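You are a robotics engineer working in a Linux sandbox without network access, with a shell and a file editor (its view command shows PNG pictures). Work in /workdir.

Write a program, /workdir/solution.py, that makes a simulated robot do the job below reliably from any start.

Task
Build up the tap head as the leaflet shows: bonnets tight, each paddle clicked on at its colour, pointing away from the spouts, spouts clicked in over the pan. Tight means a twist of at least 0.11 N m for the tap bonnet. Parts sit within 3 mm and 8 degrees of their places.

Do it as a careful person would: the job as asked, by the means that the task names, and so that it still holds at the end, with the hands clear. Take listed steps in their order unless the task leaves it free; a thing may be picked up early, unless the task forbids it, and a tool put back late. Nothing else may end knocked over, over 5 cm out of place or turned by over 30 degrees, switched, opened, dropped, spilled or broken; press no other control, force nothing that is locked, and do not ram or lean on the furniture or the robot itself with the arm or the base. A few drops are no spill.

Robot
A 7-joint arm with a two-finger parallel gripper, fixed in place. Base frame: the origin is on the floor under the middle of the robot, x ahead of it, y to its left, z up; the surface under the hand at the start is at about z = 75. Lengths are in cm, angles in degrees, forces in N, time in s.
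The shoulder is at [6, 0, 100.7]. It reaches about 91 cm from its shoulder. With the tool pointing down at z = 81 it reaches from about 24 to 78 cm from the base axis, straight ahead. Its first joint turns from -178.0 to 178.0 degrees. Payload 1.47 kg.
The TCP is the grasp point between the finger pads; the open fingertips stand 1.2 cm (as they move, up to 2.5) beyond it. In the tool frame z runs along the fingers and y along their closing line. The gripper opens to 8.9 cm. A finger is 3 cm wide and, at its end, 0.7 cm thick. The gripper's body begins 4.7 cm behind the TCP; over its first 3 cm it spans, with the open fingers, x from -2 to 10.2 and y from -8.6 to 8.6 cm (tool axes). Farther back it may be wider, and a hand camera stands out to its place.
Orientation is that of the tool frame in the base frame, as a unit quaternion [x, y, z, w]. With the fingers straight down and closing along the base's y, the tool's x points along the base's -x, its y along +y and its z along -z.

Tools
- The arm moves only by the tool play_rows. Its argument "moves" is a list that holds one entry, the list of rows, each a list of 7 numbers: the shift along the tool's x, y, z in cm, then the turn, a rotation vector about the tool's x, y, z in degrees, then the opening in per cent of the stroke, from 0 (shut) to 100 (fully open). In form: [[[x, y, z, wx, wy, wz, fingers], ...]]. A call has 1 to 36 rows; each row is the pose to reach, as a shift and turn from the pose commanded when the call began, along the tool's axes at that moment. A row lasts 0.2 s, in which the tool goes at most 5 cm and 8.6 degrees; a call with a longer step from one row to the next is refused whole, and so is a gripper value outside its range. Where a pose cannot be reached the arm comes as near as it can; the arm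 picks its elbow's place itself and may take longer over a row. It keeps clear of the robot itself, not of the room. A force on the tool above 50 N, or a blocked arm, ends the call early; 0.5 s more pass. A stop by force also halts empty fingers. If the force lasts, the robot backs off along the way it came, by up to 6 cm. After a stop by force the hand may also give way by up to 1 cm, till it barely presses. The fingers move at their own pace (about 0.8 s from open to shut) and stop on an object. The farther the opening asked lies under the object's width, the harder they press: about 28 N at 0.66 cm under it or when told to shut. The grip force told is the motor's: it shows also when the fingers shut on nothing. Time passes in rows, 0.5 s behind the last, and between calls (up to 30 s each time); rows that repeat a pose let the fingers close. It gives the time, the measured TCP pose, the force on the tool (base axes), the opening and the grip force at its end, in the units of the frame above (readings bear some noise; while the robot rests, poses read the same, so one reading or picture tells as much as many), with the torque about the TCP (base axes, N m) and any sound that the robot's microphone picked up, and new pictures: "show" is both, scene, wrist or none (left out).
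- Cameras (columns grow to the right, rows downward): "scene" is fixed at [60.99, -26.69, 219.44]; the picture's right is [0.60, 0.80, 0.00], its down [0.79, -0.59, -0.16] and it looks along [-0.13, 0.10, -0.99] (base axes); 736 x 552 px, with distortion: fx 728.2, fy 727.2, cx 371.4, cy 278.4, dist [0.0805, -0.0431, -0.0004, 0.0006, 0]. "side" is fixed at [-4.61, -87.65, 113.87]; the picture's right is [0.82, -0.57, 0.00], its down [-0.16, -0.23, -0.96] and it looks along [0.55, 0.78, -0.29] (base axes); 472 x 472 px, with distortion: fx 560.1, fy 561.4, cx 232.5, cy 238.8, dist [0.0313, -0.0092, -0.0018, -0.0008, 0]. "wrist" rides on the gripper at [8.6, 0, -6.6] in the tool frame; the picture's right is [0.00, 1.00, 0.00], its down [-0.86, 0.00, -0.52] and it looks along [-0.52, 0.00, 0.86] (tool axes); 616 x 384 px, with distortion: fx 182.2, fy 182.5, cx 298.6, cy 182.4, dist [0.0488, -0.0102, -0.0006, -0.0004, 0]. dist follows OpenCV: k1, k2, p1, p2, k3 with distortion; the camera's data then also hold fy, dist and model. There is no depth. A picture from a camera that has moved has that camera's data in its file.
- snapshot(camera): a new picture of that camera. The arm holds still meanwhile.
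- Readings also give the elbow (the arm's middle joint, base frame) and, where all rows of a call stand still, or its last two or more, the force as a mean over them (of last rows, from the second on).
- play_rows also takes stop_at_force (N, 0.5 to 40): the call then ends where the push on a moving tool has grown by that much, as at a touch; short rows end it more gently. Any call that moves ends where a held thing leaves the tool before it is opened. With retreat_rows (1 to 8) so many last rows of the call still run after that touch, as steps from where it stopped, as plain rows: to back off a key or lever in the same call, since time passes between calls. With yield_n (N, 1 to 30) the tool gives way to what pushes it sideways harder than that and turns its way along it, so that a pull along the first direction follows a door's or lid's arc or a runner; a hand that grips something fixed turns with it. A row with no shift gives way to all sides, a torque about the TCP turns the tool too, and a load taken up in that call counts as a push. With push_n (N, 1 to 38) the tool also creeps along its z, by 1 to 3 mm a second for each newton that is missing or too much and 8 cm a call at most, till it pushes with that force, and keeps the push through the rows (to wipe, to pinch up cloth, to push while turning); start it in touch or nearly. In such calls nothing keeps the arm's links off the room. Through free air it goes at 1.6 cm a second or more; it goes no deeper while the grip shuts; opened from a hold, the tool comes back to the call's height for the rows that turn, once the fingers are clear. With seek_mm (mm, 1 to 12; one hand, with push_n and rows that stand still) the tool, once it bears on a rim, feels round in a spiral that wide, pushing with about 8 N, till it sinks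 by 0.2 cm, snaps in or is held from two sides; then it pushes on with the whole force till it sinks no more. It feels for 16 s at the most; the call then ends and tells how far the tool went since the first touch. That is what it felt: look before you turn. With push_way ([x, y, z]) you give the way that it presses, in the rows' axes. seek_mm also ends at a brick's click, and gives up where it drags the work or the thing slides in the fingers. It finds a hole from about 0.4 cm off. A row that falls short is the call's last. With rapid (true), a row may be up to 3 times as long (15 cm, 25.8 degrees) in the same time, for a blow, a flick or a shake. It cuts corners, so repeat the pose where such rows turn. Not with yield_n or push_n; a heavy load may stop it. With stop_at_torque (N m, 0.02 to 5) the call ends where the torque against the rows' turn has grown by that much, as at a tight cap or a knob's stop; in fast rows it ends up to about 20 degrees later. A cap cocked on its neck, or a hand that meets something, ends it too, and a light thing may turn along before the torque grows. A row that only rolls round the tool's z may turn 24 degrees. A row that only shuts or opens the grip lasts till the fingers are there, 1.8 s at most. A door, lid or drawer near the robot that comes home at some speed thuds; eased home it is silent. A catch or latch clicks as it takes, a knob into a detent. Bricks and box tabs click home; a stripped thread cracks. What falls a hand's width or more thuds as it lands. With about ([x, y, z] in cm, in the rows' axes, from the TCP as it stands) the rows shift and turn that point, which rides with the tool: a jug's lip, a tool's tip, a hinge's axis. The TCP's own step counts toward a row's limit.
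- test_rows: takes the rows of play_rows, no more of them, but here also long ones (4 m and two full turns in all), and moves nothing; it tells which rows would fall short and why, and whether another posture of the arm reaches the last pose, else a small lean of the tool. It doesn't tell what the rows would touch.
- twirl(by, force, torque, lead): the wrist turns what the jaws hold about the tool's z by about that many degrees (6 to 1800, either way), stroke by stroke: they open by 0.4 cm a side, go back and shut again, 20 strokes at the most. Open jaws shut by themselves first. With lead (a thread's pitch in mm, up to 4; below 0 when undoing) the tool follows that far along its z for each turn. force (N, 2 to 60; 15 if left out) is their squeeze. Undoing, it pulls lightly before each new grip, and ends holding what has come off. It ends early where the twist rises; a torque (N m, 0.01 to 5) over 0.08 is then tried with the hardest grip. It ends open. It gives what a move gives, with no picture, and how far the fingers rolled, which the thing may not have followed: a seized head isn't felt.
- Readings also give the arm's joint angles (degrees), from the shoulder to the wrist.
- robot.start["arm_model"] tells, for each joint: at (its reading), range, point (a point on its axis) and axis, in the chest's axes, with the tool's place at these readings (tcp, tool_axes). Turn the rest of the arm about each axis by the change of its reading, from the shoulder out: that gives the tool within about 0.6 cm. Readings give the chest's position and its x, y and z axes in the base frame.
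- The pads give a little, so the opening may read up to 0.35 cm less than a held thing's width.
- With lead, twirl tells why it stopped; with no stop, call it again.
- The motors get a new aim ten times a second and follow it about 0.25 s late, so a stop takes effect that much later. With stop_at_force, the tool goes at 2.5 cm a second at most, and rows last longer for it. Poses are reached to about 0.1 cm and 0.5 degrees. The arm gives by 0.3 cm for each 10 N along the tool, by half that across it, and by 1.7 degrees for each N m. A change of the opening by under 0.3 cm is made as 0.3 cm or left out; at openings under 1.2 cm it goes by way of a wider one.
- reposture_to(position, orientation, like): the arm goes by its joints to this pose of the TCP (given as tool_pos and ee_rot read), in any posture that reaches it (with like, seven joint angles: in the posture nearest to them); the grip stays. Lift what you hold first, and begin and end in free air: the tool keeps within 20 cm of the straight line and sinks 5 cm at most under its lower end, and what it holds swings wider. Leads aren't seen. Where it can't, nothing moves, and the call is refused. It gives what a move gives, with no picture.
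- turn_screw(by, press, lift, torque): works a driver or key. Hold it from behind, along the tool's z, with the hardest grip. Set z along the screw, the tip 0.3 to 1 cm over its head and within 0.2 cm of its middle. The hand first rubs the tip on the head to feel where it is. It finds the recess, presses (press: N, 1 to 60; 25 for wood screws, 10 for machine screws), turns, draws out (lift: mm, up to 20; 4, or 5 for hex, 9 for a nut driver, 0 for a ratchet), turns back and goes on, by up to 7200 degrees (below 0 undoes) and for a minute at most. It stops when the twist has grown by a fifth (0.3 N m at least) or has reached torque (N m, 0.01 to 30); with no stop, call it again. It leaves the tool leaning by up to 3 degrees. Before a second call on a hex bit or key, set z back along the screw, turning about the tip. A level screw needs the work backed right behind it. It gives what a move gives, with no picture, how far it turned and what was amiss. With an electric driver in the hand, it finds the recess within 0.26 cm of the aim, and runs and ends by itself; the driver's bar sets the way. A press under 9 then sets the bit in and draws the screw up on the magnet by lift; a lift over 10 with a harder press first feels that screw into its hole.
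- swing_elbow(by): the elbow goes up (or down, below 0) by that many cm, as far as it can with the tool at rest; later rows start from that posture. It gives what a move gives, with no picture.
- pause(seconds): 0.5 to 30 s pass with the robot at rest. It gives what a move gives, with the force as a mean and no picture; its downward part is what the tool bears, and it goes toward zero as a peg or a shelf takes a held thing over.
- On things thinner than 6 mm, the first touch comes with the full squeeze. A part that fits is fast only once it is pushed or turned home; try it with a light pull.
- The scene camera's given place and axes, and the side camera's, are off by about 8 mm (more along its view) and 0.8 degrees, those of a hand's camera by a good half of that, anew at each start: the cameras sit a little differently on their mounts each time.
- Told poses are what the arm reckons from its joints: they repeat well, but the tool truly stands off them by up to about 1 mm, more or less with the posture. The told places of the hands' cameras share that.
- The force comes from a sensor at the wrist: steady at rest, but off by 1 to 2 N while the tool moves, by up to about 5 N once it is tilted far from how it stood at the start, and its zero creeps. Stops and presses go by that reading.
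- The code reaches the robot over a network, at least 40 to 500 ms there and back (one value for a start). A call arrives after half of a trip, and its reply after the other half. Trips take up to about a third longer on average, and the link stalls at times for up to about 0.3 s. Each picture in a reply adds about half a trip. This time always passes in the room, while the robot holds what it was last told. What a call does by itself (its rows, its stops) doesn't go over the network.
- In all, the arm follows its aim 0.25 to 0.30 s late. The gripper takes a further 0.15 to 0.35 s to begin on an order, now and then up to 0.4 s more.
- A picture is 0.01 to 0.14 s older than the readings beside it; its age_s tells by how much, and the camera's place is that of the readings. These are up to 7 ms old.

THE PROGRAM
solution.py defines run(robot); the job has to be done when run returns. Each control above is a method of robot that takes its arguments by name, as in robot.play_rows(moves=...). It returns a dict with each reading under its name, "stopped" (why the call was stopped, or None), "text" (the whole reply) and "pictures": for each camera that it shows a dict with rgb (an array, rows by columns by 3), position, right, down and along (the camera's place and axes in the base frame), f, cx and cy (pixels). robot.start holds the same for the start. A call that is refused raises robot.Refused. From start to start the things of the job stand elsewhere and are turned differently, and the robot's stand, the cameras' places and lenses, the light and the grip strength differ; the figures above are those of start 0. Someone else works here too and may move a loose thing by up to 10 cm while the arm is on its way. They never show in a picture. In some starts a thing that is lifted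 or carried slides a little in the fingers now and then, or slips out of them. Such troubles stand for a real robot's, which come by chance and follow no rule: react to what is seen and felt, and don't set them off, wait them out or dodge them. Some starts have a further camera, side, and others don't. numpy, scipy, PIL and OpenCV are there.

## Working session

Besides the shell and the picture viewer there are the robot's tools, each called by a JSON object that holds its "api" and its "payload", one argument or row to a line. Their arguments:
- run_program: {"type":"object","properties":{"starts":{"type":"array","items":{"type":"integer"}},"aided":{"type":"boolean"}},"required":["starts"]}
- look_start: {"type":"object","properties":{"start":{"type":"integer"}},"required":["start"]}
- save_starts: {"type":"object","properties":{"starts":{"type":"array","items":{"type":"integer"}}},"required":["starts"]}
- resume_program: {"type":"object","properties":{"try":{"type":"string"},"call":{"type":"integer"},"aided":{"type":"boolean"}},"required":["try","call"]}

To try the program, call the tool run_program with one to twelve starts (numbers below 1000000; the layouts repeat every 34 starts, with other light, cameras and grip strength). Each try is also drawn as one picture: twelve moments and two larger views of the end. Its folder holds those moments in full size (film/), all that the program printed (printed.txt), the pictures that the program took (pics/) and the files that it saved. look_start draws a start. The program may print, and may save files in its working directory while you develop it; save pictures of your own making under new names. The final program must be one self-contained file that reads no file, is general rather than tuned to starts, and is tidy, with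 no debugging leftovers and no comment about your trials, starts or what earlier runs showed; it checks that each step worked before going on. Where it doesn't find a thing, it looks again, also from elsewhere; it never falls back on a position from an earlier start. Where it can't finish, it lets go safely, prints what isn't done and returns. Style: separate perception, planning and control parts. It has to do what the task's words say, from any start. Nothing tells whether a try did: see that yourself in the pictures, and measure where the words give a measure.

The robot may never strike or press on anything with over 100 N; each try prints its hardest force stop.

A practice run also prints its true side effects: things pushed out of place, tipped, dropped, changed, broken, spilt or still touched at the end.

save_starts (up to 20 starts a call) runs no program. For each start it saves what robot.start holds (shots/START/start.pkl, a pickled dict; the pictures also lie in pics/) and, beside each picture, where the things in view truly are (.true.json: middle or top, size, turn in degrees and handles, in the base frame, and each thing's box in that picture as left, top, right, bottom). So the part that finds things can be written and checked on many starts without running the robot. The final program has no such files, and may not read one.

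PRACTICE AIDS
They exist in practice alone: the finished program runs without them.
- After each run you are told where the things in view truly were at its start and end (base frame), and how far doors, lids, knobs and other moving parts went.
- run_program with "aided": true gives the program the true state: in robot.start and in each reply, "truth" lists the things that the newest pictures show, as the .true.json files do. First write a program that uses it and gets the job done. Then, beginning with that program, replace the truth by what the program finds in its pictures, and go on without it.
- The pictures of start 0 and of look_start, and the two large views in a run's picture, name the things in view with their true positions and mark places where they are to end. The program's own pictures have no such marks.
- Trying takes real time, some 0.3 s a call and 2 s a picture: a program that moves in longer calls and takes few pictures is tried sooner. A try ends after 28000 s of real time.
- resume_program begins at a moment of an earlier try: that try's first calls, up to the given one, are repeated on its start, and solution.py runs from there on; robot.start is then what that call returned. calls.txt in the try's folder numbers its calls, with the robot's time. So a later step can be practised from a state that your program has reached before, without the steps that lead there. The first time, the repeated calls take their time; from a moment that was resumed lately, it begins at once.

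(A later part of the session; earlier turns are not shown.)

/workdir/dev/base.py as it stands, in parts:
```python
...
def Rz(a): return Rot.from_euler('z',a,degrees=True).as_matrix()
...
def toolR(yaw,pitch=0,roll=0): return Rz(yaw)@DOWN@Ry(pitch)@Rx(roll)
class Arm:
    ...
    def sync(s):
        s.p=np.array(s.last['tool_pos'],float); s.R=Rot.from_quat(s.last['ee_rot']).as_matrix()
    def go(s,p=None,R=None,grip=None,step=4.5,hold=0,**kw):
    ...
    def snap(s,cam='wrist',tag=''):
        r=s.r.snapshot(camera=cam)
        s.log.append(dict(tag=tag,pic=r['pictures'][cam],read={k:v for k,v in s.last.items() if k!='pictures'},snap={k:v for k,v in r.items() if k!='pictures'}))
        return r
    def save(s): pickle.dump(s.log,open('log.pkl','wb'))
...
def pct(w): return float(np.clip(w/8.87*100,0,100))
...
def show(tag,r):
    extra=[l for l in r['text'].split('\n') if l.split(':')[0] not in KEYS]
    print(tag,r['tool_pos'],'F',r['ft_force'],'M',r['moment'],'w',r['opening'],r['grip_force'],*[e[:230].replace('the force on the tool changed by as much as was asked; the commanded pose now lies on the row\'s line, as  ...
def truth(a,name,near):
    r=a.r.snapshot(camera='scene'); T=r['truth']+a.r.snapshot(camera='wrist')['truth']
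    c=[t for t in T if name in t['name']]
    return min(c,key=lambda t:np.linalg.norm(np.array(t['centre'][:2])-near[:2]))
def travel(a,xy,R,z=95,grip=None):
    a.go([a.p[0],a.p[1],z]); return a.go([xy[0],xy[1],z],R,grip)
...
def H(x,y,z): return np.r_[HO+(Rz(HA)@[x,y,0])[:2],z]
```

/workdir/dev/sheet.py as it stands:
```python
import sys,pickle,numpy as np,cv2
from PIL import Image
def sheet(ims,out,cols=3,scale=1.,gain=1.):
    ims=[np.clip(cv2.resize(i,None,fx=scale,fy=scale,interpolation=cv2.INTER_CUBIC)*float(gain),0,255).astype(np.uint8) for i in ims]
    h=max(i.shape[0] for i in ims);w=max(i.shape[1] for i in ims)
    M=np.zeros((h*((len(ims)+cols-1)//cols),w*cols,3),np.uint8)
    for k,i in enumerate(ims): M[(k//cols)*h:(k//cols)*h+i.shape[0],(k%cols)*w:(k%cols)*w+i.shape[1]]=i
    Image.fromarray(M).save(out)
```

{"api": "resume_program", "payload": {
  "try": "006_start0",
  "call": 68,
  "aided": true
}}

```text
start 0: the program ran to its end; ended at 192 s after 54 calls; force stops 0; side effects: taps bonnet warm is still touched; picture: runs/007_start0/film.png
truly, at the start (base frame, cm): drip pan middle [30.6, 12.1, 76.0], turned -85.0 degrees; drip grille middle [35.7, -28.3, 76.6], turned -120.0 degrees; tap plunger middle [65.9, 25.1, 77.3], turned -10.0 degrees; tap spring middle [62.6, 3.1, 75.7], turned -145.0 degrees; tap plunger middle [61.6, 32.5, 77.3], turned -111.0 degrees; tap spring middle [44.2, 26.0, 75.7], turned 5.0 degrees; tap plunger middle [72.4, 19.0, 77.3], turned -155.0 degrees; tap spring middle [44.4, -13.7, 76.3], turned 55.0 degrees; tap bonnet middle [49.1, 25.0, 75.9], turned -164.0 degrees; red tap paddle middle [43.8, -48.5, 76.0], turned 95.0 degrees; spout middle [48.9, -27.9, 79.3], turned 7.0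 degrees; tap bonnet middle [55.0, 29.3, 75.9], turned 49.0 degrees; yellow tap paddle middle [48.4, -37.1, 76.0], turned -102.0 degrees; spout middle [54.8, -27.2, 79.3], turned 7.0 degrees; tap bonnet middle [64.9, 20.2, 75.9], turned -166.0 degrees; blue tap paddle middle [61.5, -37.0, 76.0], turned -120.0 degrees
truly, at the end (base frame, cm): drip pan middle [45.3, -4.1, 76.6], turned -89.0 degrees; drip grille middle [45.3, -4.0, 77.6], turned -90.0 degrees; tap plunger middle [65.9, 25.1, 77.3], turned -10.0 degrees; tap spring middle [62.6, 3.1, 75.7], turned -145.0 degrees; tap plunger middle [55.4, 4.5, 81.9], turned -111.0 degrees; tap spring middle [55.5, 4.4, 81.6], turned 1.0 degrees; tap plunger middle [72.4, 19.0, 77.3], turned -155.0 degrees; tap spring middle [36.0, -8.0, 75.7], turned 51.0 degrees; tap bonnet middle [49.1, 25.0, 75.9], turned -164.0 degrees; red tap paddle middle [43.8, -48.5, 76.0], turned 95.0 degrees; spout middle [48.9, -27.9, 79.3], turned 7.0 degrees; tap bonnet middle [55.5, 4.5, 82.5], turned 50.0 degrees; yellow tap paddle middle [48.4, -37.1, 76.0], turned -102.0 degrees; spout middle [54.8, -27.2, 79.3], turned 7.0 degrees; tap bonnet middle [64.9, 20.2, 75.9], turned -166.0 degrees; blue tap paddle middle [61.5, -37.0, 76.0], turned -120.0 degrees
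{'name': 'tap plunger', 'centre': [61.6, 32.5, 77.3], 'size': [1.6, 1.6, 4.6], 'yaw': -111.0, 'tilt': 0, 'foot_top_z': [75.0, 79.6]}
grip [61.43, 32.56, 80.22] F [-0.2, -0.1, 0.3] M [0.02, -0.03, 0.0] w 0.55 27.3 mean force: [-0.25, -0.2, 0.26]
down [55.45, 4.55, 86.96] F [0.4, 0.3, 0.8] M [0.03, -0.05, 0.0] w 0.55 27.5 stopped in row 9: touch
seek [55.42, 4.55, 84.78] F [-0.5, 0.4, 1.3] M [0.01, -0.03, 0.0] w 0.55 26.3 mean force: [-0.32, 0.5, 2.54] the tool went since the first touch: [-0.02, 0.0, -2.17] stopped in row 4: it sank and bears again, or is held from two sides; the commanded pose is now the measured one
open [55.44, 4.54, 84.78] F [-0.2, -0.1, 0.4] M [0.03, -0.03, 0.0] w 1.99 0.2 mean force: [-0.25, 0.0, 0.51]
{'name': 'tap plunger', 'centre': [55.4, 4.4, 81.9], 'size': [1.6, 1.6, 4.6], 'yaw': -111.0, 'tilt': 0, 'foot_top_z': [79.6, 84.2]}
{'name': 'tap spring', 'centre': [44.2, 26.0, 75.7], 'size': [1.4, 1.4, 1.5], 'yaw': 5.0, 'tilt': 0, 'foot_top_z': [75.0, 76.5]}
grip [44.17, 26.04, 78.28] F [-0.3, 0.1, 0.3] M [0.0, -0.05, 0.01] w 1.37 17.8 mean force: [-0.27, 0.01, 0.38]
down [55.5, 4.47, 84.5] F [0.0, -0.1, 0.8] M [0.02, -0.03, 0.0] w 1.37 17.9 stopped in row 31: touch
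open [55.49, 4.47, 84.5] F [-0.3, 0.0, 0.1] M [0.01, -0.04, 0.01] w 2.39 0.0 mean force: [-0.19, -0.12, 0.31]
{'name': 'tap spring', 'centre': [55.5, 4.4, 81.5], 'size': [1.4, 1.4, 1.5], 'yaw': 1.0, 'tilt': 0, 'foot_top_z': [80.8, 82.3]} {'name': 'tap plunger', 'centre': [55.4, 4.4, 81.9], 'size': [1.6, 1.6, 4.6], 'yaw': -111.0, 'tilt': 0, 'foot_top_z': [79.6, 84.2]}
{'name': 'tap bonnet', 'centre': [55.0, 29.3, 75.9], 'size': [3.1, 3.1, 1.8], 'yaw': 49.0, 'tilt': 0, 'foot_top_z': [75.0, 76.8]}
grip [55.0, 29.25, 77.94] F [-0.2, -0.2, 0.2] M [0.05, -0.03, 0.01] w 3.19 21.8 mean force: [-0.24, -0.12, 0.28]
down [55.5, 4.47, 84.61] F [2.0, 1.4, 0.5] M [0.07, -0.07, 0.02] w 3.19 21.9 stopped in row 29: touch
{'name': 'tap bonnet', 'centre': [55.5, 4.5, 82.5], 'size': [3.1, 3.1, 1.8], 'yaw': 50.0, 'tilt': 0, 'foot_top_z': [81.6, 83.4]}
```

```bash
cd /workdir; python3 -c "
import sys; sys.path.insert(0,'dev')
from sheet import *
L=pickle.load(open('runs/007_start0/log.pkl','rb'))
sheet([l['pic']['rgb'][150:290,240:360] for l in L],'v/a.png',6,2.7,1.5)
"; tail -3 runs/007_start0/calls.txt
```

```text
120 190.3 s snapshot
121 190.8 s snapshot
122 191.3 s snapshot
```

View /workdir/v/a.png

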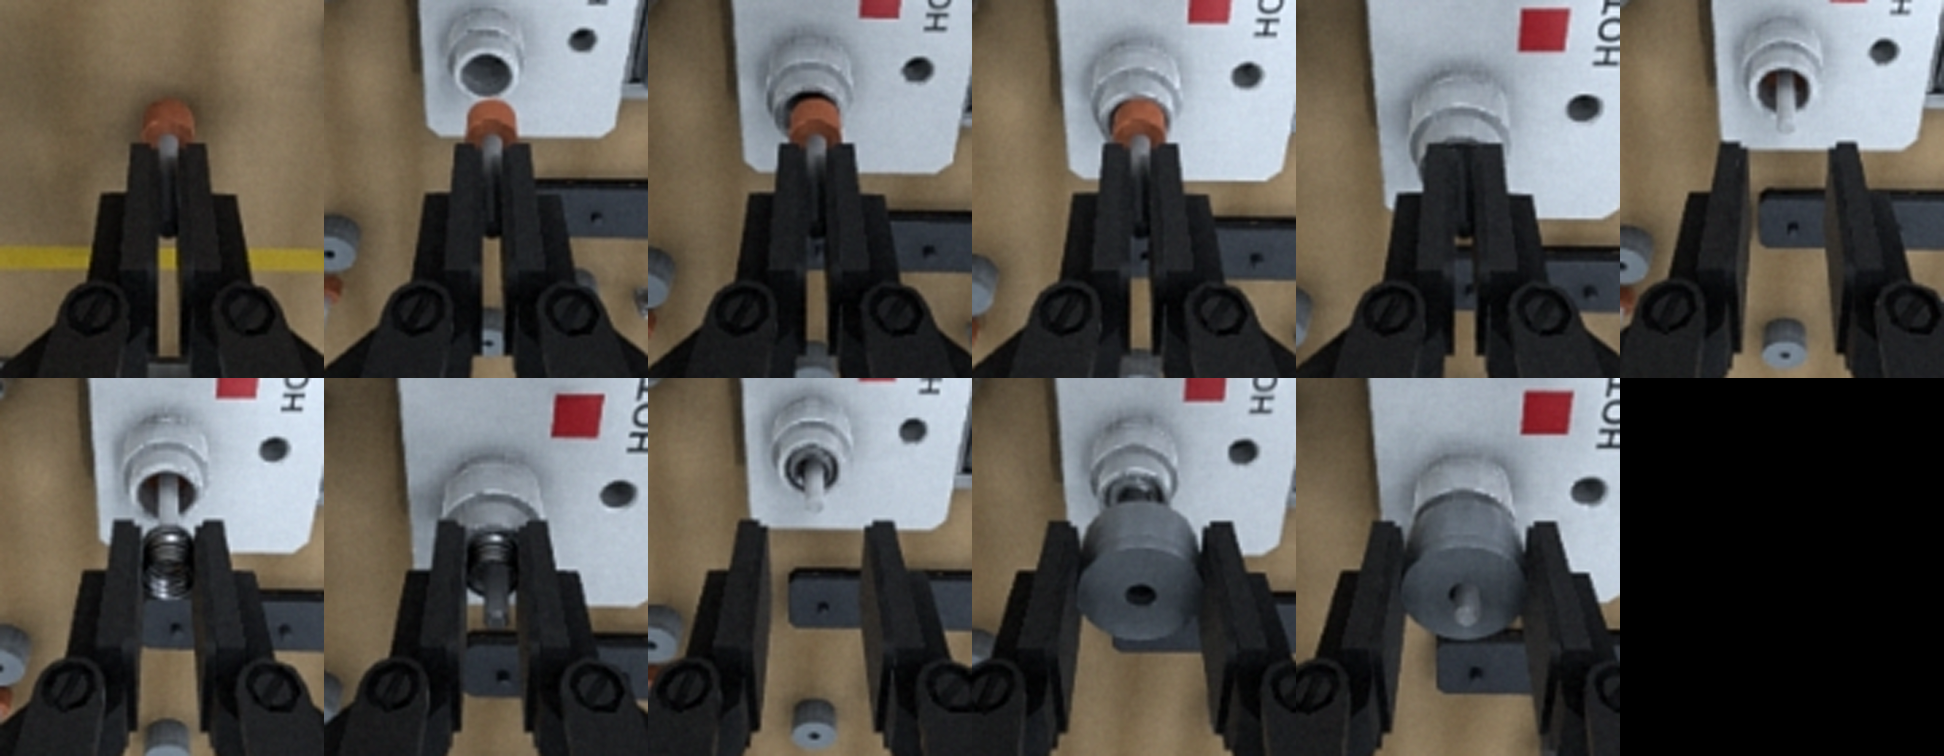

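```bash
cd /workdir
cat dev/base.py > solution.py; cat >> solution.py <<'E'
def tb(a): t=truth(a,'bonnet',H(0,8.5,0)); return t['centre'],t['yaw'],t['tilt']
def run(robot):
    a=Arm(robot); a.grip=pct(2.6)
    show('push',a.go(hold=5,push_n=5)); a.sync(); print(tb(a))
    for k in range(2):
        r=robot.play_rows(moves=[[[0,0,0,0,0,-8*i,a.grip] for i in range(1,16)]],push_n=5); show('back',r); print(tb(a))
    for k in range(4):
        r=robot.play_rows(moves=[[[0,0,0,0,0,8*i,a.grip] for i in range(1,11)]],push_n=5,stop_at_torque=.15); show('turn',r); print(tb(a),r["joints allow a turn about the tool's z of"])
    for k in range(4):
        r=robot.twirl(by=200,force=20,torque=.16,lead=2); show('twirl',r); print(tb(a),r['clock'],r["joints allow a turn about the tool's z of"])
    a.snap(); a.save()
E
```

```text
(no output)
```

{"api": "resume_program", "payload": {
  "try": "007_start0",
  "call": 122,
  "aided": true
}}

```text
start 0: the program crashed; ended at 250 s after 24 calls; force stops 0; side effects: none; picture: runs/008_start0/film.png
truly, at the start (base frame, cm): drip pan middle [30.6, 12.1, 76.0], turned -85.0 degrees; drip grille middle [35.7, -28.3, 76.6], turned -120.0 degrees; tap plunger middle [65.9, 25.1, 77.3], turned -10.0 degrees; tap spring middle [62.6, 3.1, 75.7], turned -145.0 degrees; tap plunger middle [61.6, 32.5, 77.3], turned -111.0 degrees; tap spring middle [44.2, 26.0, 75.7], turned 5.0 degrees; tap plunger middle [72.4, 19.0, 77.3], turned -155.0 degrees; tap spring middle [44.4, -13.7, 76.3], turned 55.0 degrees; tap bonnet middle [49.1, 25.0, 75.9], turned -164.0 degrees; red tap paddle middle [43.8, -48.5, 76.0], turned 95.0 degrees; spout middle [48.9, -27.9, 79.3], turned 7.0 degrees; tap bonnet middle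 [55.0, 29.3, 75.9], turned 49.0 degrees; yellow tap paddle middle [48.4, -37.1, 76.0], turned -102.0 degrees; spout middle [54.8, -27.2, 79.3], turned 7.0 degrees; tap bonnet middle [64.9, 20.2, 75.9], turned -166.0 degrees; blue tap paddle middle [61.5, -37.0, 76.0], turned -120.0 degrees
truly, at the end (base frame, cm): drip pan middle [45.3, -4.1, 76.6], turned -89.0 degrees; drip grille middle [45.3, -4.0, 77.6], turned -90.0 degrees; tap plunger middle [65.9, 25.1, 77.3], turned -10.0 degrees; tap spring middle [62.6, 3.1, 75.7], turned -145.0 degrees; tap plunger middle [55.4, 4.5, 81.9], turned -111.0 degrees; tap spring middle [55.5, 4.5, 81.6], turned 0.0 degrees; tap plunger middle [72.4, 19.0, 77.3], turned -155.0 degrees; tap spring middle [36.0, -8.0, 75.7], turned 51.0 degrees; tap bonnet middle [49.1, 25.0, 75.9], turned -164.0 degrees; red tap paddle middle [43.8, -48.5, 76.0], turned 95.0 degrees; spout middle [48.9, -27.9, 79.3], turned 7.0 degrees; tap bonnet middle [55.5, 4.5, 82.2], turned -105.0 degrees; yellow tap paddle middle [48.4, -37.1, 76.0], turned -102.0 degrees; spout middle [54.8, -27.2, 79.3], turned 7.0 degrees; tap bonnet middle [64.9, 20.2, 75.9], turned -166.0 degrees; blue tap paddle middle [61.5, -37.0, 76.0], turned -120.0 degrees
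push [55.48, 4.52, 84.52] F [0.1, 2.1, 4.9] M [0.11, -0.02, 0.01] w 3.19 21.7 mean force: [0.53, 1.86, 3.03]
([55.5, 4.5, 82.5], 50.0, 0)
back [55.41, 4.34, 83.99] F [-0.8, -1.2, 4.5] M [-0.01, -0.05, -0.31] w 3.15 17.6
([55.5, 4.5, 82.5], 53.0, 0)
back [55.41, 4.4, 83.62] F [-0.4, -0.9, 5.1] M [0.04, -0.02, -0.28] w 3.15 16.8
([55.5, 4.5, 82.5], 53.0, 0)
turn [55.51, 4.46, 83.6] F [0.9, -0.7, 5.6] M [0.03, 0.05, 0.02] w 3.15 16.6
([55.5, 4.5, 82.5], -27.0, 0) [240.0, -150.0]
turn [55.56, 4.37, 83.54] F [2.4, -0.9, 4.8] M [-0.13, -0.11, 0.04] w 3.15 16.2
([55.5, 4.5, 82.4], -106.0, 0) [160.0, -230.0]
turn [55.48, 4.29, 83.49] F [1.2, -2.3, 5.5] M [0.02, 0.03, 0.02] w 3.15 16.2
([55.5, 4.5, 82.4], 174.0, 0) [80.0, -310.0]
turn [55.41, 4.35, 83.45] F [-0.9, -1.4, 6.1] M [-0.11, -0.11, 0.02] w 3.15 16.9
([55.5, 4.5, 82.3], 95.0, 0) [0.0, -360.0]
twirl [55.51, 4.38, 83.33] F [-0.4, -0.2, 0.4] M [0.04, -0.05, 0.01] w 4.71 0.1 mean force: [-0.32, -0.17, 0.35] fingers rolled: 200.0 strokes: 3
Traceback (most recent call last):
  File "solution.py", line 58, in run
    r=robot.twirl(by=200,force=20,torque=.16,lead=2); show('twirl',r); print(tb(a),r['clock'],r["joints allow a turn about the tool's z of"])
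                                                                                              ~^^^^^^^^^^^^^^^^^^^^^^^^^^^^^^^^^^^^^^^^^^^^^
KeyError: "joints allow a turn about the tool's z of"
```

```bash
cd /workdir; cat dev/base.py > solution.py; cat >> solution.py <<'E'
def tb(a): t=truth(a,'bonnet',H(0,8.5,0)); return t['centre'],t['yaw'],t['tilt']
def run(robot):
    a=Arm(robot); a.grip=pct(2.6); print(tb(a))
    for k in range(8):
        t=time.time();r=robot.twirl(by=360,force=20,torque=.16,lead=2); show('twirl',r); print(tb(a),r['clock'],r['joint angles'][-1],time.time()-t)
        if r['stopped'] or r.get('fingers rolled',360)<340: break
    print(r['text'])
    a.last=r;a.sync()
    a.snap(); a.save()
E
tail -4 runs/008_start0/calls.txt
```

```text
143 220.7 s snapshot
144 248.6 s twirl
145 248.9 s snapshot
146 249.5 s snapshot
```

{"api": "resume_program", "payload": {
  "try": "008_start0",
  "call": 144,
  "aided": true
}}

```text
start 0: the program ran to its end; ended at 311 s after 9 calls; force stops 0; side effects: none; picture: runs/009_start0/film.png
truly, at the start (base frame, cm): drip pan middle [30.6, 12.1, 76.0], turned -85.0 degrees; drip grille middle [35.7, -28.3, 76.6], turned -120.0 degrees; tap plunger middle [65.9, 25.1, 77.3], turned -10.0 degrees; tap spring middle [62.6, 3.1, 75.7], turned -145.0 degrees; tap plunger middle [61.6, 32.5, 77.3], turned -111.0 degrees; tap spring middle [44.2, 26.0, 75.7], turned 5.0 degrees; tap plunger middle [72.4, 19.0, 77.3], turned -155.0 degrees; tap spring middle [44.4, -13.7, 76.3], turned 55.0 degrees; tap bonnet middle [49.1, 25.0, 75.9], turned -164.0 degrees; red tap paddle middle [43.8, -48.5, 76.0], turned 95.0 degrees; spout middle [48.9, -27.9, 79.3], turned 7.0 degrees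; tap bonnet middle [55.0, 29.3, 75.9], turned 49.0 degrees; yellow tap paddle middle [48.4, -37.1, 76.0], turned -102.0 degrees; spout middle [54.8, -27.2, 79.3], turned 7.0 degrees; tap bonnet middle [64.9, 20.2, 75.9], turned -166.0 degrees; blue tap paddle middle [61.5, -37.0, 76.0], turned -120.0 degrees
truly, at the end (base frame, cm): drip pan middle [45.3, -4.1, 76.6], turned -89.0 degrees; drip grille middle [45.3, -4.0, 77.6], turned -90.0 degrees; tap plunger middle [65.9, 25.1, 77.3], turned -10.0 degrees; tap spring middle [62.6, 3.1, 75.7], turned -145.0 degrees; tap plunger middle [55.4, 4.5, 81.9], turned -112.0 degrees; tap plunger middle [72.4, 19.0, 77.3], turned -155.0 degrees; tap spring middle [36.0, -8.0, 75.7], turned 51.0 degrees; tap bonnet middle [49.1, 25.0, 75.9], turned -164.0 degrees; red tap paddle middle [43.8, -48.5, 76.0], turned 95.0 degrees; spout middle [48.9, -27.9, 79.3], turned 7.0 degrees; tap bonnet middle [55.5, 4.5, 81.9], turned 56.0 degrees; yellow tap paddle middle [48.4, -37.1, 76.0], turned -102.0 degrees; spout middle [54.8, -27.2, 79.3], turned 7.0 degrees; tap bonnet middle [64.9, 20.2, 75.9], turned -166.0 degrees; blue tap paddle middle [61.5, -37.0, 76.0], turned -120.0 degrees; spout middle [60.8, -26.5, 79.3], turned 7.0 degrees
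([55.5, 4.5, 82.2], -105.0, 0)
twirl [55.46, 4.35, 83.16] F [0.0, 0.0, 0.1] M [0.01, -0.01, 0.01] w 4.71 0.0 mean force: [-0.18, -0.05, 0.17] fingers rolled: 360.0 strokes: 4
([55.5, 4.5, 82.0], -103.0, 0) 280.1 15.9 11.895406246185303
twirl [55.49, 4.36, 83.06] F [0.0, 0.0, 0.2] M [0.01, 0.0, 0.01] w 4.71 0.0 mean force: [-0.08, 0.03, 0.27] fingers rolled: 194.0 strokes: 4
([55.5, 4.5, 81.9], 56.0, 0) 308.8 -22.1 12.659956932067871
clock: 308.8
tool_pos: [55.49, 4.36, 83.06]
ee_rot: [0.969, 0.245, -0.004, -0.009]
ft_force: [0.0, 0.0, 0.2]
mean force: [-0.08, 0.03, 0.27]
moment: [0.01, 0.0, 0.01]
opening: 4.71
grip_force: 0.0
joint angles: [-3.9, 16.3, 8.9, 120.5, -2.3, 44.1, -22.1]
elbow: [19.2, -0.1, 127.41]
chest position: [0.0, -0.01, 100.69]
chest axes: [[1.0, 0.0, 0.0], [0.0, 1.0, 0.0], [0.0, 0.0, 1.0]]
fingers rolled: 194.0
strokes: 4
stopped: the twist at the wrist rose to the torque asked for
```

```bash
cd /workdir
cat dev/base.py > solution.py; cat >> solution.py <<'E'
def tb(a): t=truth(a,'bonnet',H(0,8.5,0)); return t['centre'],t['yaw'],t['tilt']
def run(robot):
    a=Arm(robot); a.grip=pct(4.7)
    a.go(H(0,8.5,83.8),toolR(180)); show('grip',a.go(grip=pct(2.3),hold=5))
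    for k in range(1,9):
        r=a.go(R=toolR(180-1.5*k),hold=3); print(k*1.5,r['moment'],Rot.from_quat(r['ee_rot']).as_euler('xyz',degrees=True)[2].round(1),r.get('sound'),r['grip_force'],end=' | ')
        if abs(r['moment'][2])>.25: break
    print(tb(a)); a.go(grip=pct(4.5),hold=3); print(tb(a))
    R=toolR(-85+180); travel(a,[45,-45],R,92,pct(4.2)); t=truth(a,'red tap',np.array([44,-48])); print(t)
    d=Rz(t['yaw']+90)@[1,0,0]; hub=np.array(t['centre'])-1.85*d; R=toolR(t['yaw']+90)
    a.go([*hub[:2],85],R); a.go([*hub[:2],75.4+2.5],hold=1); a.snap(); show('grip',a.go(grip=0,hold=5)); a.snap()
    travel(a,H(0,8.5,0),toolR(HA+0),92); a.go(H(0,8.5,87.6),hold=1); a.snap()
    show('down',a.go(H(0,8.5,85),step=.1,stop_at_force=3)); a.snap(); print(truth(a,'red tap',H(0,8.5,0)))
    for k in range(12):
        r=a.go(a.p-[0,0,.1],hold=2); show('press',r)
        if r['ft_force'][2]>28: break
    a.snap(); print(truth(a,'red tap',H(0,8.5,0)),truth(a,'plunger',H(0,8.5,0)))
    a.save()
E
tail -1 runs/009_start0/calls.txt
```

```text
153 310.4 s snapshot
```

{"api": "resume_program", "payload": {
  "try": "009_start0",
  "call": 153,
  "aided": true
}}

```text
start 0: the program ran to its end; ended at 382 s after 48 calls; force stops 0; side effects: taps lever hot is still touched; picture: runs/010_start0/film.png
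truly, at the start (base frame, cm): drip pan middle [30.6, 12.1, 76.0], turned -85.0 degrees; drip grille middle [35.7, -28.3, 76.6], turned -120.0 degrees; tap plunger middle [65.9, 25.1, 77.3], turned -10.0 degrees; tap spring middle [62.6, 3.1, 75.7], turned -145.0 degrees; tap plunger middle [61.6, 32.5, 77.3], turned -111.0 degrees; tap spring middle [44.2, 26.0, 75.7], turned 5.0 degrees; tap plunger middle [72.4, 19.0, 77.3], turned -155.0 degrees; tap spring middle [44.4, -13.7, 76.3], turned 55.0 degrees; tap bonnet middle [49.1, 25.0, 75.9], turned -164.0 degrees; red tap paddle middle [43.8, -48.5, 76.0], turned 95.0 degrees; spout middle [48.9, -27.9, 79.3], turned 7.0 degrees; tap bonnet middle [55.0, 29.3, 75.9], turned 49.0 degrees; yellow tap paddle middle [48.4, -37.1, 76.0], turned -102.0 degrees; spout middle [54.8, -27.2, 79.3], turned 7.0 degrees; tap bonnet middle [64.9, 20.2, 75.9], turned -166.0 degrees; blue tap paddle middle [61.5, -37.0, 76.0], turned -120.0 degrees
truly, at the end (base frame, cm): drip pan middle [45.3, -4.1, 76.6], turned -89.0 degrees; drip grille middle [45.3, -4.0, 77.6], turned -90.0 degrees; tap plunger middle [65.9, 25.1, 77.3], turned -10.0 degrees; tap spring middle [62.6, 3.1, 75.7], turned -145.0 degrees; tap plunger middle [72.4, 19.0, 77.3], turned -155.0 degrees; tap spring middle [36.0, -8.0, 75.7], turned 51.0 degrees; tap bonnet middle [49.1, 25.0, 75.9], turned -164.0 degrees; red tap paddle middle [57.4, 4.6, 83.9], turned -89.0 degrees; spout middle [48.9, -27.9, 79.3], turned 7.0 degrees; tap bonnet middle [55.5, 4.5, 81.9], turned 50.0 degrees; yellow tap paddle middle [48.4, -37.1, 76.0], turned -102.0 degrees; spout middle [54.8, -27.2, 79.3], turned 7.0 degrees; tap bonnet middle [64.9, 20.2, 75.9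], turned -166.0 degrees; blue tap paddle middle [61.5, -37.0, 76.0], turned -120.0 degrees; spout middle [60.8, -26.5, 79.3], turned 7.0 degrees; spring holder middle [48.7, 17.5, 75.8], turned -90.0 degrees
0.5] M [-0.01, -0.01, -0.04] w 3.12 27.8 mean force: [-0.07, -0.1, 0.42]
1.5 [-0.03, -0.03, 0.13] -1.0 None 26.9 | 3.0 [0.05, 0.0, 0.09] -2.6 None 27.2 | 4.5 [0.17, -0.04, 0.14] -4.0 None 26.0 | 6.0 [0.29, -0.11, 0.17] -5.6 None 26.7 | 7.5 [0.22, -0.13, 0.17] -7.0 None 26.8 | 9.0 [0.04, 0.0, 0.21] -8.5 None 26.6 | 10.5 [0.11, -0.09, 0.31] -9.8 None 26.5 | ([55.5, 4.5, 81.9], 50.0, 0)
([55.5, 4.5, 81.9], 50.0, 0)
{'name': 'red tap paddle', 'centre': [43.8, -48.5, 76.0], 'size': [2.2, 5.9, 1.9], 'yaw': 95.0, 'tilt': 0, 'foot_top_z': [75.0, 76.9]}
grip [45.71, -48.32, 77.8] F [0.0, -0.2, 0.5] M [0.03, -0.01, 0.01] w 2.17 27.9 mean force: [0.0, -0.12, 0.39]
down [55.47, 4.43, 86.97] F [-0.3, -0.2, 0.7] M [0.02, -0.03, 0.0] w 2.17 27.9 stopped in row 10: touch
{'name': 'red tap paddle', 'centre': [57.5, 4.6, 85.1], 'size': [2.2, 5.9, 1.9], 'yaw': -89.0, 'tilt': 0, 'foot_top_z': [84.2, 86.1]}
press [55.48, 4.43, 86.94] F [-0.4, -0.1, 2.5] M [0.01, -0.02, 0.0] w 2.17 27.5 mean force: [-0.41, -0.2, 2.14]
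press [55.51, 4.42, 86.91] F [-0.5, -0.3, 4.2] M [0.02, 0.0, 0.0] w 2.17 27.4 mean force: [-0.58, -0.19, 4.02]
press [55.49, 4.41, 86.89] F [-0.6, -0.4, 3.8] M [0.03, -0.02, 0.01] w 2.17 27.6 mean force: [-0.65, -0.27, 3.98]
press [55.48, 4.41, 86.85] F [-0.6, -0.2, 5.6] M [0.01, 0.0, 0.0] w 2.17 27.9 mean force: [-0.67, -0.2, 5.75]
press [55.52, 4.41, 86.81] F [-1.5, -0.4, 5.9] M [0.01, 0.03, 0.0] w 2.17 27.8 mean force: [-1.38, -0.21, 6.02]
press [55.51, 4.44, 86.78] F [-2.2, 0.3, 8.0] M [-0.01, 0.06, 0.0] w 2.17 28.2 mean force: [-1.97, -0.56, 7.72]
press [55.49, 4.37, 86.43] F [-0.6, 0.2, 0.0] M [-0.02, -0.03, 0.0] w 2.17 27.9 mean force: [-1.45, -0.34, 4.3]
press [55.38, 4.43, 86.09] F [0.0, 0.0, 0.4] M [0.01, -0.01, 0.0] w 2.17 28.4 mean force: [-0.59, 0.08, 0.7]
press [55.4, 4.43, 86.13] F [0.1, 0.1, 0.4] M [0.0, 0.01, 0.0] w 2.17 27.7 mean force: [-0.05, -0.04, 0.44]
press [55.39, 4.42, 86.0] F [0.0, -0.1, 0.3] M [0.0, -0.01, 0.0] w 2.17 27.2 mean force: [-0.02, -0.03, 0.33]
press [55.35, 4.38, 85.84] F [-2.9, -0.5, 0.5] M [0.01, 0.02, 0.0] w 2.17 27.8 mean force: [-2.26, -0.49, 0.5]
press [55.35, 4.39, 85.76] F [-4.1, -0.7, 1.3] M [0.0, 0.05, -0.01] w 2.17 28.1 mean force: [-3.8, -0.69, 1.08]
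{'name': 'red tap paddle', 'centre': [57.4, 4.6, 83.9], 'size': [2.2, 5.9, 1.9], 'yaw': -89.0, 'tilt': 0, 'foot_top_z': [82.9, 84.9]} {'name': 'tap plunger', 'centre': [72.4, 19.0, 77.3], 'size': [1.6, 1.6, 4.6], 'yaw': -155.0, 'tilt': 0, 'foot_top_z': [75.0, 79.6]}
```

```bash
cd /workdir; cat dev/base.py > solution.py; cat >> solution.py <<'E'
def run(robot):
    a=Arm(robot); a.grip=0
    for k in range(14):
        r=a.go(a.p-[0,0,.1],hold=2); show('press',r)
        if r['ft_force'][2]>25: break
    print(truth(a,'red tap',H(0,8.5,0)))
    for k in range(10):
        r=a.go(a.p+[0,0,.15],hold=2); 
        if r['ft_force'][2]<-4: break
    show('pull',r); a.go(a.p-[0,0,.15],grip=pct(3.4),hold=3); print(truth(a,'red tap',H(0,8.5,0))['foot_top_z'])
    a.go(a.p+[0,0,4]); a.snap()
    # spout
    c=np.array([48.9,-27.9,0]); d=Rz(-83)@[1,0,0]; leg=c-2.85*d; R=toolR(97)
    travel(a,leg,R,92,pct(3)); a.snap(); a.go([*leg[:2],86],hold=1); a.snap()
    a.go([*(leg+.5*d)[:2],80+2.5],hold=1); a.snap(); show('grip',a.go(grip=0,hold=5)); a.snap()
    show('lift',a.go(a.p+[0,0,1],step=.2,hold=1)); show('lift',a.go(a.p+[0,0,3],step=.4,hold=1));print(truth(a,'spout',c)); a.snap()
    travel(a,H(-4.5,8.5,0),toolR(0+HA),93); a.snap(); print(truth(a,'spout',H(-4,8.5,0)))
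    a.save()
E
tail -1 runs/010_start0/calls.txt
```

```text
201 381.6 s snapshot
```

{"api": "resume_program", "payload": {
  "try": "010_start0",
  "call": 201,
  "aided": true
}}

```text
start 0: the program ran to its end; ended at 449 s after 50 calls; force stops 0; side effects: none; picture: runs/011_start0/film.png
truly, at the start (base frame, cm): drip pan middle [30.6, 12.1, 76.0], turned -85.0 degrees; drip grille middle [35.7, -28.3, 76.6], turned -120.0 degrees; tap plunger middle [65.9, 25.1, 77.3], turned -10.0 degrees; tap spring middle [62.6, 3.1, 75.7], turned -145.0 degrees; tap plunger middle [61.6, 32.5, 77.3], turned -111.0 degrees; tap spring middle [44.2, 26.0, 75.7], turned 5.0 degrees; tap plunger middle [72.4, 19.0, 77.3], turned -155.0 degrees; tap spring middle [44.4, -13.7, 76.3], turned 55.0 degrees; tap bonnet middle [49.1, 25.0, 75.9], turned -164.0 degrees; red tap paddle middle [43.8, -48.5, 76.0], turned 95.0 degrees; spout middle [48.9, -27.9, 79.3], turned 7.0 degrees; tap bonnet middle [55.0, 29.3, 75.9], turned 49.0 degrees; yellow tap paddle middle [48.4, -37.1, 76.0], turned -102.0 degrees; spout middle [54.8, -27.2, 79.3], turned 7.0 degrees; tap bonnet middle [64.9, 20.2, 75.9], turned -166.0 degrees; blue tap paddle middle [61.5, -37.0, 76.0], turned -120.0 degrees
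truly, at the end (base frame, cm): drip pan middle [45.3, -4.1, 76.6], turned -89.0 degrees; drip grille middle [45.3, -4.0, 77.6], turned -90.0 degrees; tap plunger middle [65.9, 25.1, 77.3], turned -10.0 degrees; tap spring middle [62.6, 3.1, 75.7], turned -145.0 degrees; tap plunger middle [55.4, 4.5, 81.9], turned -112.0 degrees; tap plunger middle [72.4, 19.0, 77.3], turned -155.0 degrees; tap spring middle [36.0, -8.0, 75.7], turned 51.0 degrees; tap bonnet middle [49.1, 25.0, 75.9], turned -164.0 degrees; red tap paddle middle [57.3, 4.5, 83.8], turned -89.0 degrees; spout middle [48.9, -27.9, 79.3], turned 7.0 degrees; tap bonnet middle [55.5, 4.5, 81.9], turned 50.0 degrees; yellow tap paddle middle [48.4, -37.1, 76.0], turned -102.0 degrees; spout middle [54.8, -27.2, 79.3], turned 7.0 degrees; tap bonnet middle [64.9, 20.2, 75.9], turned -166.0 degrees; blue tap paddle middle [61.5, -37.0, 76.0], turned -120.0 degrees; spout middle [60.8, -26.5, 79.3], turned 7.0 degrees
press [55.37, 4.41, 85.57] F [-4.6, -0.5, 5.0] M [0.01, -0.03, 0.0] w 2.17 28.0 mean force: [-4.56, -0.49, 5.23]
press [55.38, 4.4, 85.56] F [-5.7, -0.6, 7.4] M [0.02, -0.02, 0.0] w 2.17 27.7 mean force: [-5.84, -0.55, 7.38]
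press [55.4, 4.4, 85.55] F [-6.8, -0.6, 9.3] M [0.0, -0.01, 0.0] w 2.17 28.1 mean force: [-6.74, -0.6, 8.99]
press [55.4, 4.4, 85.55] F [-6.8, -0.7, 9.2] M [0.02, -0.05, 0.0] w 2.17 27.4 mean force: [-6.69, -0.63, 9.15]
press [55.41, 4.4, 85.54] F [-8.3, -0.8, 11.4] M [0.01, -0.04, -0.01] w 2.17 28.2 mean force: [-8.2, -0.72, 11.29]
press [55.44, 4.4, 85.53] F [-9.4, -0.8, 13.3] M [0.0, -0.03, 0.0] w 2.17 27.8 mean force: [-9.51, -0.88, 13.31]
press [55.45, 4.4, 85.52] F [-10.7, -1.0, 15.1] M [0.0, -0.04, -0.01] w 2.17 27.9 mean force: [-10.69, -0.98, 15.23]
press [55.46, 4.4, 85.51] F [-11.7, -1.0, 16.9] M [-0.01, -0.03, -0.01] w 2.17 27.9 mean force: [-11.81, -1.08, 17.1]
press [55.46, 4.4, 85.48] F [-12.6, -1.2, 18.7] M [-0.01, 0.01, -0.01] w 2.17 27.9 mean force: [-12.66, -1.17, 18.68]
press [55.45, 4.39, 85.45] F [-13.8, -1.5, 20.8] M [0.02, 0.02, -0.01] w 2.17 27.2 mean force: [-13.76, -1.28, 20.79]
press [55.45, 4.39, 85.44] F [-14.7, -1.5, 22.7] M [-0.01, 0.06, -0.01] w 2.17 27.4 mean force: [-14.6, -1.38, 22.55]
press [55.46, 4.39, 85.44] F [-14.7, -1.3, 22.9] M [-0.04, 0.05, -0.01] w 2.17 28.1 mean force: [-14.68, -1.41, 22.7]
press [55.44, 4.41, 85.41] F [-16.1, -1.7, 24.8] M [-0.02, 0.12, -0.01] w 2.17 27.4 mean force: [-15.95, -1.58, 24.73] heard: snap
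press [55.38, 4.38, 85.32] F [-17.2, -1.8, 26.1] M [0.01, 0.17, -0.01] w 2.17 28.1 mean force: [-17.1, -1.73, 26.29]
{'name': 'red tap paddle', 'centre': [57.4, 4.5, 83.7], 'size': [2.2, 5.9, 1.9], 'yaw': -89.0, 'tilt': 2, 'foot_top_z': [82.7, 84.8]}
pull [55.37, 4.37, 85.32] F [-2.1, -1.9, -4.4] M [0.09, -0.14, 0.0] w 2.17 28.0 mean force: [-1.97, -1.71, -4.22]
[82.8, 84.7]
grip [52.66, -7.06, 88.69] F [0.1, -0.4, 0.3] M [0.06, 0.01, 0.0] w 0.0 22.9 mean force: [-0.04, -0.37, 0.28]
lift [52.68, -7.09, 89.65] F [0.0, -0.3, 0.1] M [0.04, -0.01, -0.01] w 0.0 22.2
lift [52.68, -7.07, 92.69] F [-0.1, -0.3, 0.0] M [0.04, -0.01, 0.0] w 0.0 22.8
{'name': 'spout', 'centre': [48.9, -27.9, 79.3], 'size': [1.6, 7.3, 7.9], 'yaw': 7.0, 'tilt': 3, 'foot_top_z': [75.1, 83.4]}
{'name': 'spout', 'centre': [54.8, -27.2, 79.3], 'size': [1.6, 7.3, 7.9], 'yaw': 7.0, 'tilt': 3, 'foot_top_z': [75.1, 83.4]}
```

```bash
cd /workdir
sed -n '1,400p' runs/011_start0/calls.txt | sed -n '222,245p' | tr '\n' ';'; python3 - <<'E'
import pickle
L=pickle.load(open('runs/011_start0/log.pkl','rb'))
for l in L[:2]: print(l['read']['joint angles'],l['read']['text'].split('\n')[-3:])
E
cat >> dev/base.py <<'E'
def yaw_of(R): return np.degrees(np.arctan2(-R[0,1],R[1,1]))
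def wrap(a): return (a+180)%360-180
def az(p): return np.degrees(np.arctan2(p[1],p[0]-6))
def travel(a,xy,R,z=95,grip=None):
    a.go([a.p[0],a.p[1],z]); p0=a.p.copy(); p1=np.array([xy[0],xy[1],z]); y0=yaw_of(a.R)
    j=a.last['joint angles'][6]; d=wrap(yaw_of(R)-y0); da=az(p1)-az(p0)
    d=min((d-360,d,d+360),key=lambda d:abs(j-d+da))
    if abs(d)>120: a.go((p0+p1)/2,toolR(y0+d/2),grip)
    return a.go(p1,R,grip)
E
cat dev/base.py > solution.py; cat >> solution.py <<'E'
def run(robot):
    a=Arm(robot); a.grip=pct(3); print(a.last['joint angles'])
    c=np.array([48.9,-27.9,0]); d=Rz(-83)@[1,0,0]; leg=c-2.85*d; R=toolR(97)
    r=travel(a,leg,R,92,pct(3)); print(r['joint angles'],r['elbow'],r['clock']); r=robot.swing_elbow(by=30);print(r['joint angles'],r['elbow'],r['tool_pos'],r['clock'],r['text'].split('\n')[-1]); a.last=r
    a.snap(); a.go([*leg[:2],86],hold=1); a.snap()
    a.go([*(leg+.5*d)[:2],80+2.5],hold=1); a.snap(); show('grip',a.go(grip=0,hold=5)); a.snap(); print(truth(a,'spout',c))
    show('lift',a.go(a.p+[0,0,1],step=.2,hold=1)); show('lift',a.go(a.p+[0,0,3],step=.4,hold=1));print(truth(a,'spout',c)); a.snap()
    r=travel(a,H(-4.5,8.5,0),toolR(180+HA),93); a.snap(); print(truth(a,'spout',H(-4,8.5,0)),r['joint angles'])
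    a.go(H(-4.5,8.5,87),hold=1); a.snap()
    show('down',a.go(H(-4.5,8.5,84),step=.1,stop_at_force=3)); a.snap(); print(truth(a,'spout',H(-4,8.5,0)))
    a.save()
E
```

```text
222 411.1 s play_rows;223 412.7 s play_rows;224 414.2 s play_rows;225 415.7 s play_rows;226 417.2 s play_rows;227 418.7 s play_rows;228 420.5 s play_rows;229 420.8 s snapshot;230 421.4 s snapshot;231 422.7 s play_rows;232 423.1 s snapshot;233 424.4 s play_rows;234 427.7 s play_rows;235 428.1 s snapshot;236 430.2 s play_rows;237 430.6 s snapshot;238 431.9 s play_rows;239 432.3 s snapshot;240 435.0 s play_rows;241 435.4 s snapshot;242 437.8 s play_rows;243 440.5 s play_rows;244 440.9 s snapshot;245 441.4 s snapshot;[-21.4, 10.7, 27.6, 117.8, -6.1, 52.6, -170.5] ["joints allow a turn about the tool's z of: [350.0, 0.0]", 'chest position: [0.01, 0.03, 100.69]', 'chest axes: [[1.0, 0.0, 0.0], [0.0, 1.0, 0.0], [0.0, 0.0, 1.0]]']
[-70.7, 97.5, 118.3, 113.6, -85.4, 119.0, -175.1] ["joints allow a turn about the tool's z of: [350.0, 0.0]", 'chest position: [0.01, 0.03, 100.69]', 'chest axes: [[1.0, 0.0, 0.0], [0.0, 1.0, 0.0], [0.0, 0.0, 1.0]]']
```

{"api": "resume_program", "payload": {
  "try": "011_start0",
  "call": 231,
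  "aided": true
}}

```text
start 0: the program ran to its end; ended at 461 s after 29 calls; force stops 0; side effects: taps spout hot is still touched; picture: runs/012_start0/film.png
truly, at the start (base frame, cm): drip pan middle [30.6, 12.1, 76.0], turned -85.0 degrees; drip grille middle [35.7, -28.3, 76.6], turned -120.0 degrees; tap plunger middle [65.9, 25.1, 77.3], turned -10.0 degrees; tap spring middle [62.6, 3.1, 75.7], turned -145.0 degrees; tap plunger middle [61.6, 32.5, 77.3], turned -111.0 degrees; tap spring middle [44.2, 26.0, 75.7], turned 5.0 degrees; tap plunger middle [72.4, 19.0, 77.3], turned -155.0 degrees; tap spring middle [44.4, -13.7, 76.3], turned 55.0 degrees; tap bonnet middle [49.1, 25.0, 75.9], turned -164.0 degrees; red tap paddle middle [43.8, -48.5, 76.0], turned 95.0 degrees; spout middle [48.9, -27.9, 79.3], turned 7.0 degrees; tap bonnet middle [55.0, 29.3, 75.9], turned 49.0 degrees; yellow tap paddle middle [48.4, -37.1, 76.0], turned -102.0 degrees; spout middle [54.8, -27.2, 79.3], turned 7.0 degrees; tap bonnet middle [64.9, 20.2, 75.9], turned -166.0 degrees; blue tap paddle middle [61.5, -37.0, 76.0], turned -120.0 degrees
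truly, at the end (base frame, cm): drip pan middle [45.3, -4.1, 76.6], turned -89.0 degrees; drip grille middle [45.3, -4.0, 77.6], turned -90.0 degrees; tap plunger middle [65.9, 25.1, 77.3], turned -10.0 degrees; tap spring middle [62.6, 3.1, 75.7], turned -145.0 degrees; tap plunger middle [72.4, 19.0, 77.3], turned -155.0 degrees; tap spring middle [36.0, -8.0, 75.7], turned 51.0 degrees; tap bonnet middle [49.1, 25.0, 75.9], turned -164.0 degrees; red tap paddle middle [57.3, 4.5, 83.8], turned -89.0 degrees; spout middle [53.6, 4.4, 84.3], turned 88.0 degrees; tap bonnet middle [55.5, 4.5, 81.9], turned 50.0 degrees; yellow tap paddle middle [48.4, -37.1, 76.0], turned -102.0 degrees; spout middle [54.9, -27.2, 79.3], turned 7.0 degrees; tap bonnet middle [64.9, 20.2, 75.9], turned -166.0 degrees; blue tap paddle middle [61.5, -37.0, 76.0], turned -120.0 degrees; spout middle [60.8, -26.5, 79.3], turned 7.0 degrees; spring holder middle [48.7, 17.5, 75.8], turned -90.0 degrees
[-21.4, 10.7, 27.6, 117.8, -6.1, 52.6, -170.5]
[-28.1, 7.7, -2.4, 115.4, 0.2, 57.1, 52.1] [13.91, -4.49, 128.99] 433.0
[-28.1, 7.7, -2.4, 115.5, 0.2, 57.1, 52.0] [13.91, -4.49, 128.99] [48.69, -25.11, 92.1] 434.2 chest axes: [[1.0, 0.0, 0.0], [0.0, 1.0, 0.0], [0.0, 0.0, 1.0]]
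grip [48.71, -25.6, 82.55] F [-1.0, -0.2, 0.2] M [0.05, 0.05, 0.01] w 1.01 27.1 mean force: [-0.77, -0.17, 0.31]
{'name': 'spout', 'centre': [48.9, -27.9, 79.3], 'size': [1.6, 7.3, 7.9], 'yaw': 5.0, 'tilt': 4, 'foot_top_z': [75.2, 83.5]}
lift [48.78, -25.64, 83.55] F [0.0, -0.4, -0.2] M [0.06, 0.0, 0.0] w 1.01 27.4
lift [48.76, -25.65, 86.58] F [0.0, -0.2, -0.1] M [0.02, 0.0, -0.01] w 1.01 28.1
{'name': 'spout', 'centre': [48.9, -27.9, 83.3], 'size': [1.6, 7.3, 7.9], 'yaw': 5.0, 'tilt': 4, 'foot_top_z': [79.2, 87.5]}
{'name': 'spout', 'centre': [53.3, 4.4, 89.7], 'size': [1.6, 7.3, 7.9], 'yaw': 88.0, 'tilt': 4, 'foot_top_z': [85.5, 93.9]} [-11.6, -0.9, 17.1, 124.3, 0.3, 56.7, 5.0]
down [50.99, 4.38, 87.07] F [0.0, -0.4, 1.0] M [0.06, -0.05, 0.0] w 1.01 27.9 stopped in row 3: touch
{'name': 'spout', 'centre': [53.6, 4.4, 84.3], 'size': [1.6, 7.3, 7.9], 'yaw': 88.0, 'tilt': 7, 'foot_top_z': [79.9, 88.7]}
```

```bash
cd /workdir; cat dev/base.py > solution.py; cat >> solution.py <<'E'
def run(robot):
    a=Arm(robot); a.grip=pct(3)
    c=np.array([48.9,-27.9,0]); d=Rz(-83)@[1,0,0]; leg=c-2.85*d; R=toolR(-83)
    r=travel(a,leg,R,92,pct(3)); print(r['joint angles'],r['elbow'],r['clock']); r=robot.swing_elbow(by=30);print(r['joint angles'],r['elbow']); a.last=r
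    a.snap(); R=toolR(-83,3); a.go([*leg[:2],86],R,hold=1); a.snap()
    a.go([*(leg+.2*d)[:2],80+2.5],hold=1); a.snap(); show('grip',a.go(grip=0,hold=5)); a.snap(); print(truth(a,'spout',c))
    show('lift',a.go(a.p-R[:,2]*4,step=.4,hold=1));print(truth(a,'spout',c)); a.snap()
    r=travel(a,H(-4.,8.5,0),toolR(180+HA),93); a.snap(); print(truth(a,'spout',H(-4,8.5,0)),r['joint angles'])
    a.go(H(-4.,8.5,87),hold=1); a.snap()
    show('down',a.go(H(-4.,8.5,84),step=.1,stop_at_force=3)); a.snap(); print(truth(a,'spout',H(-4,8.5,0)))
    show('seek',a.go(hold=3,push_n=6,seek_mm=3)); a.sync(); a.snap(tag='seek'); print(truth(a,'spout',H(-4,8.5,0)))
    for f in (10,15,20,25,30):
        r=a.go(hold=8,push_n=f,yield_n=2); show(f'push {f}',r); a.sync()
        if 'heard' in r['text']: break
    print(truth(a,'spout',H(-4,8.5,0)));a.snap()
    a.save()
E
```

```text
(no output)
```

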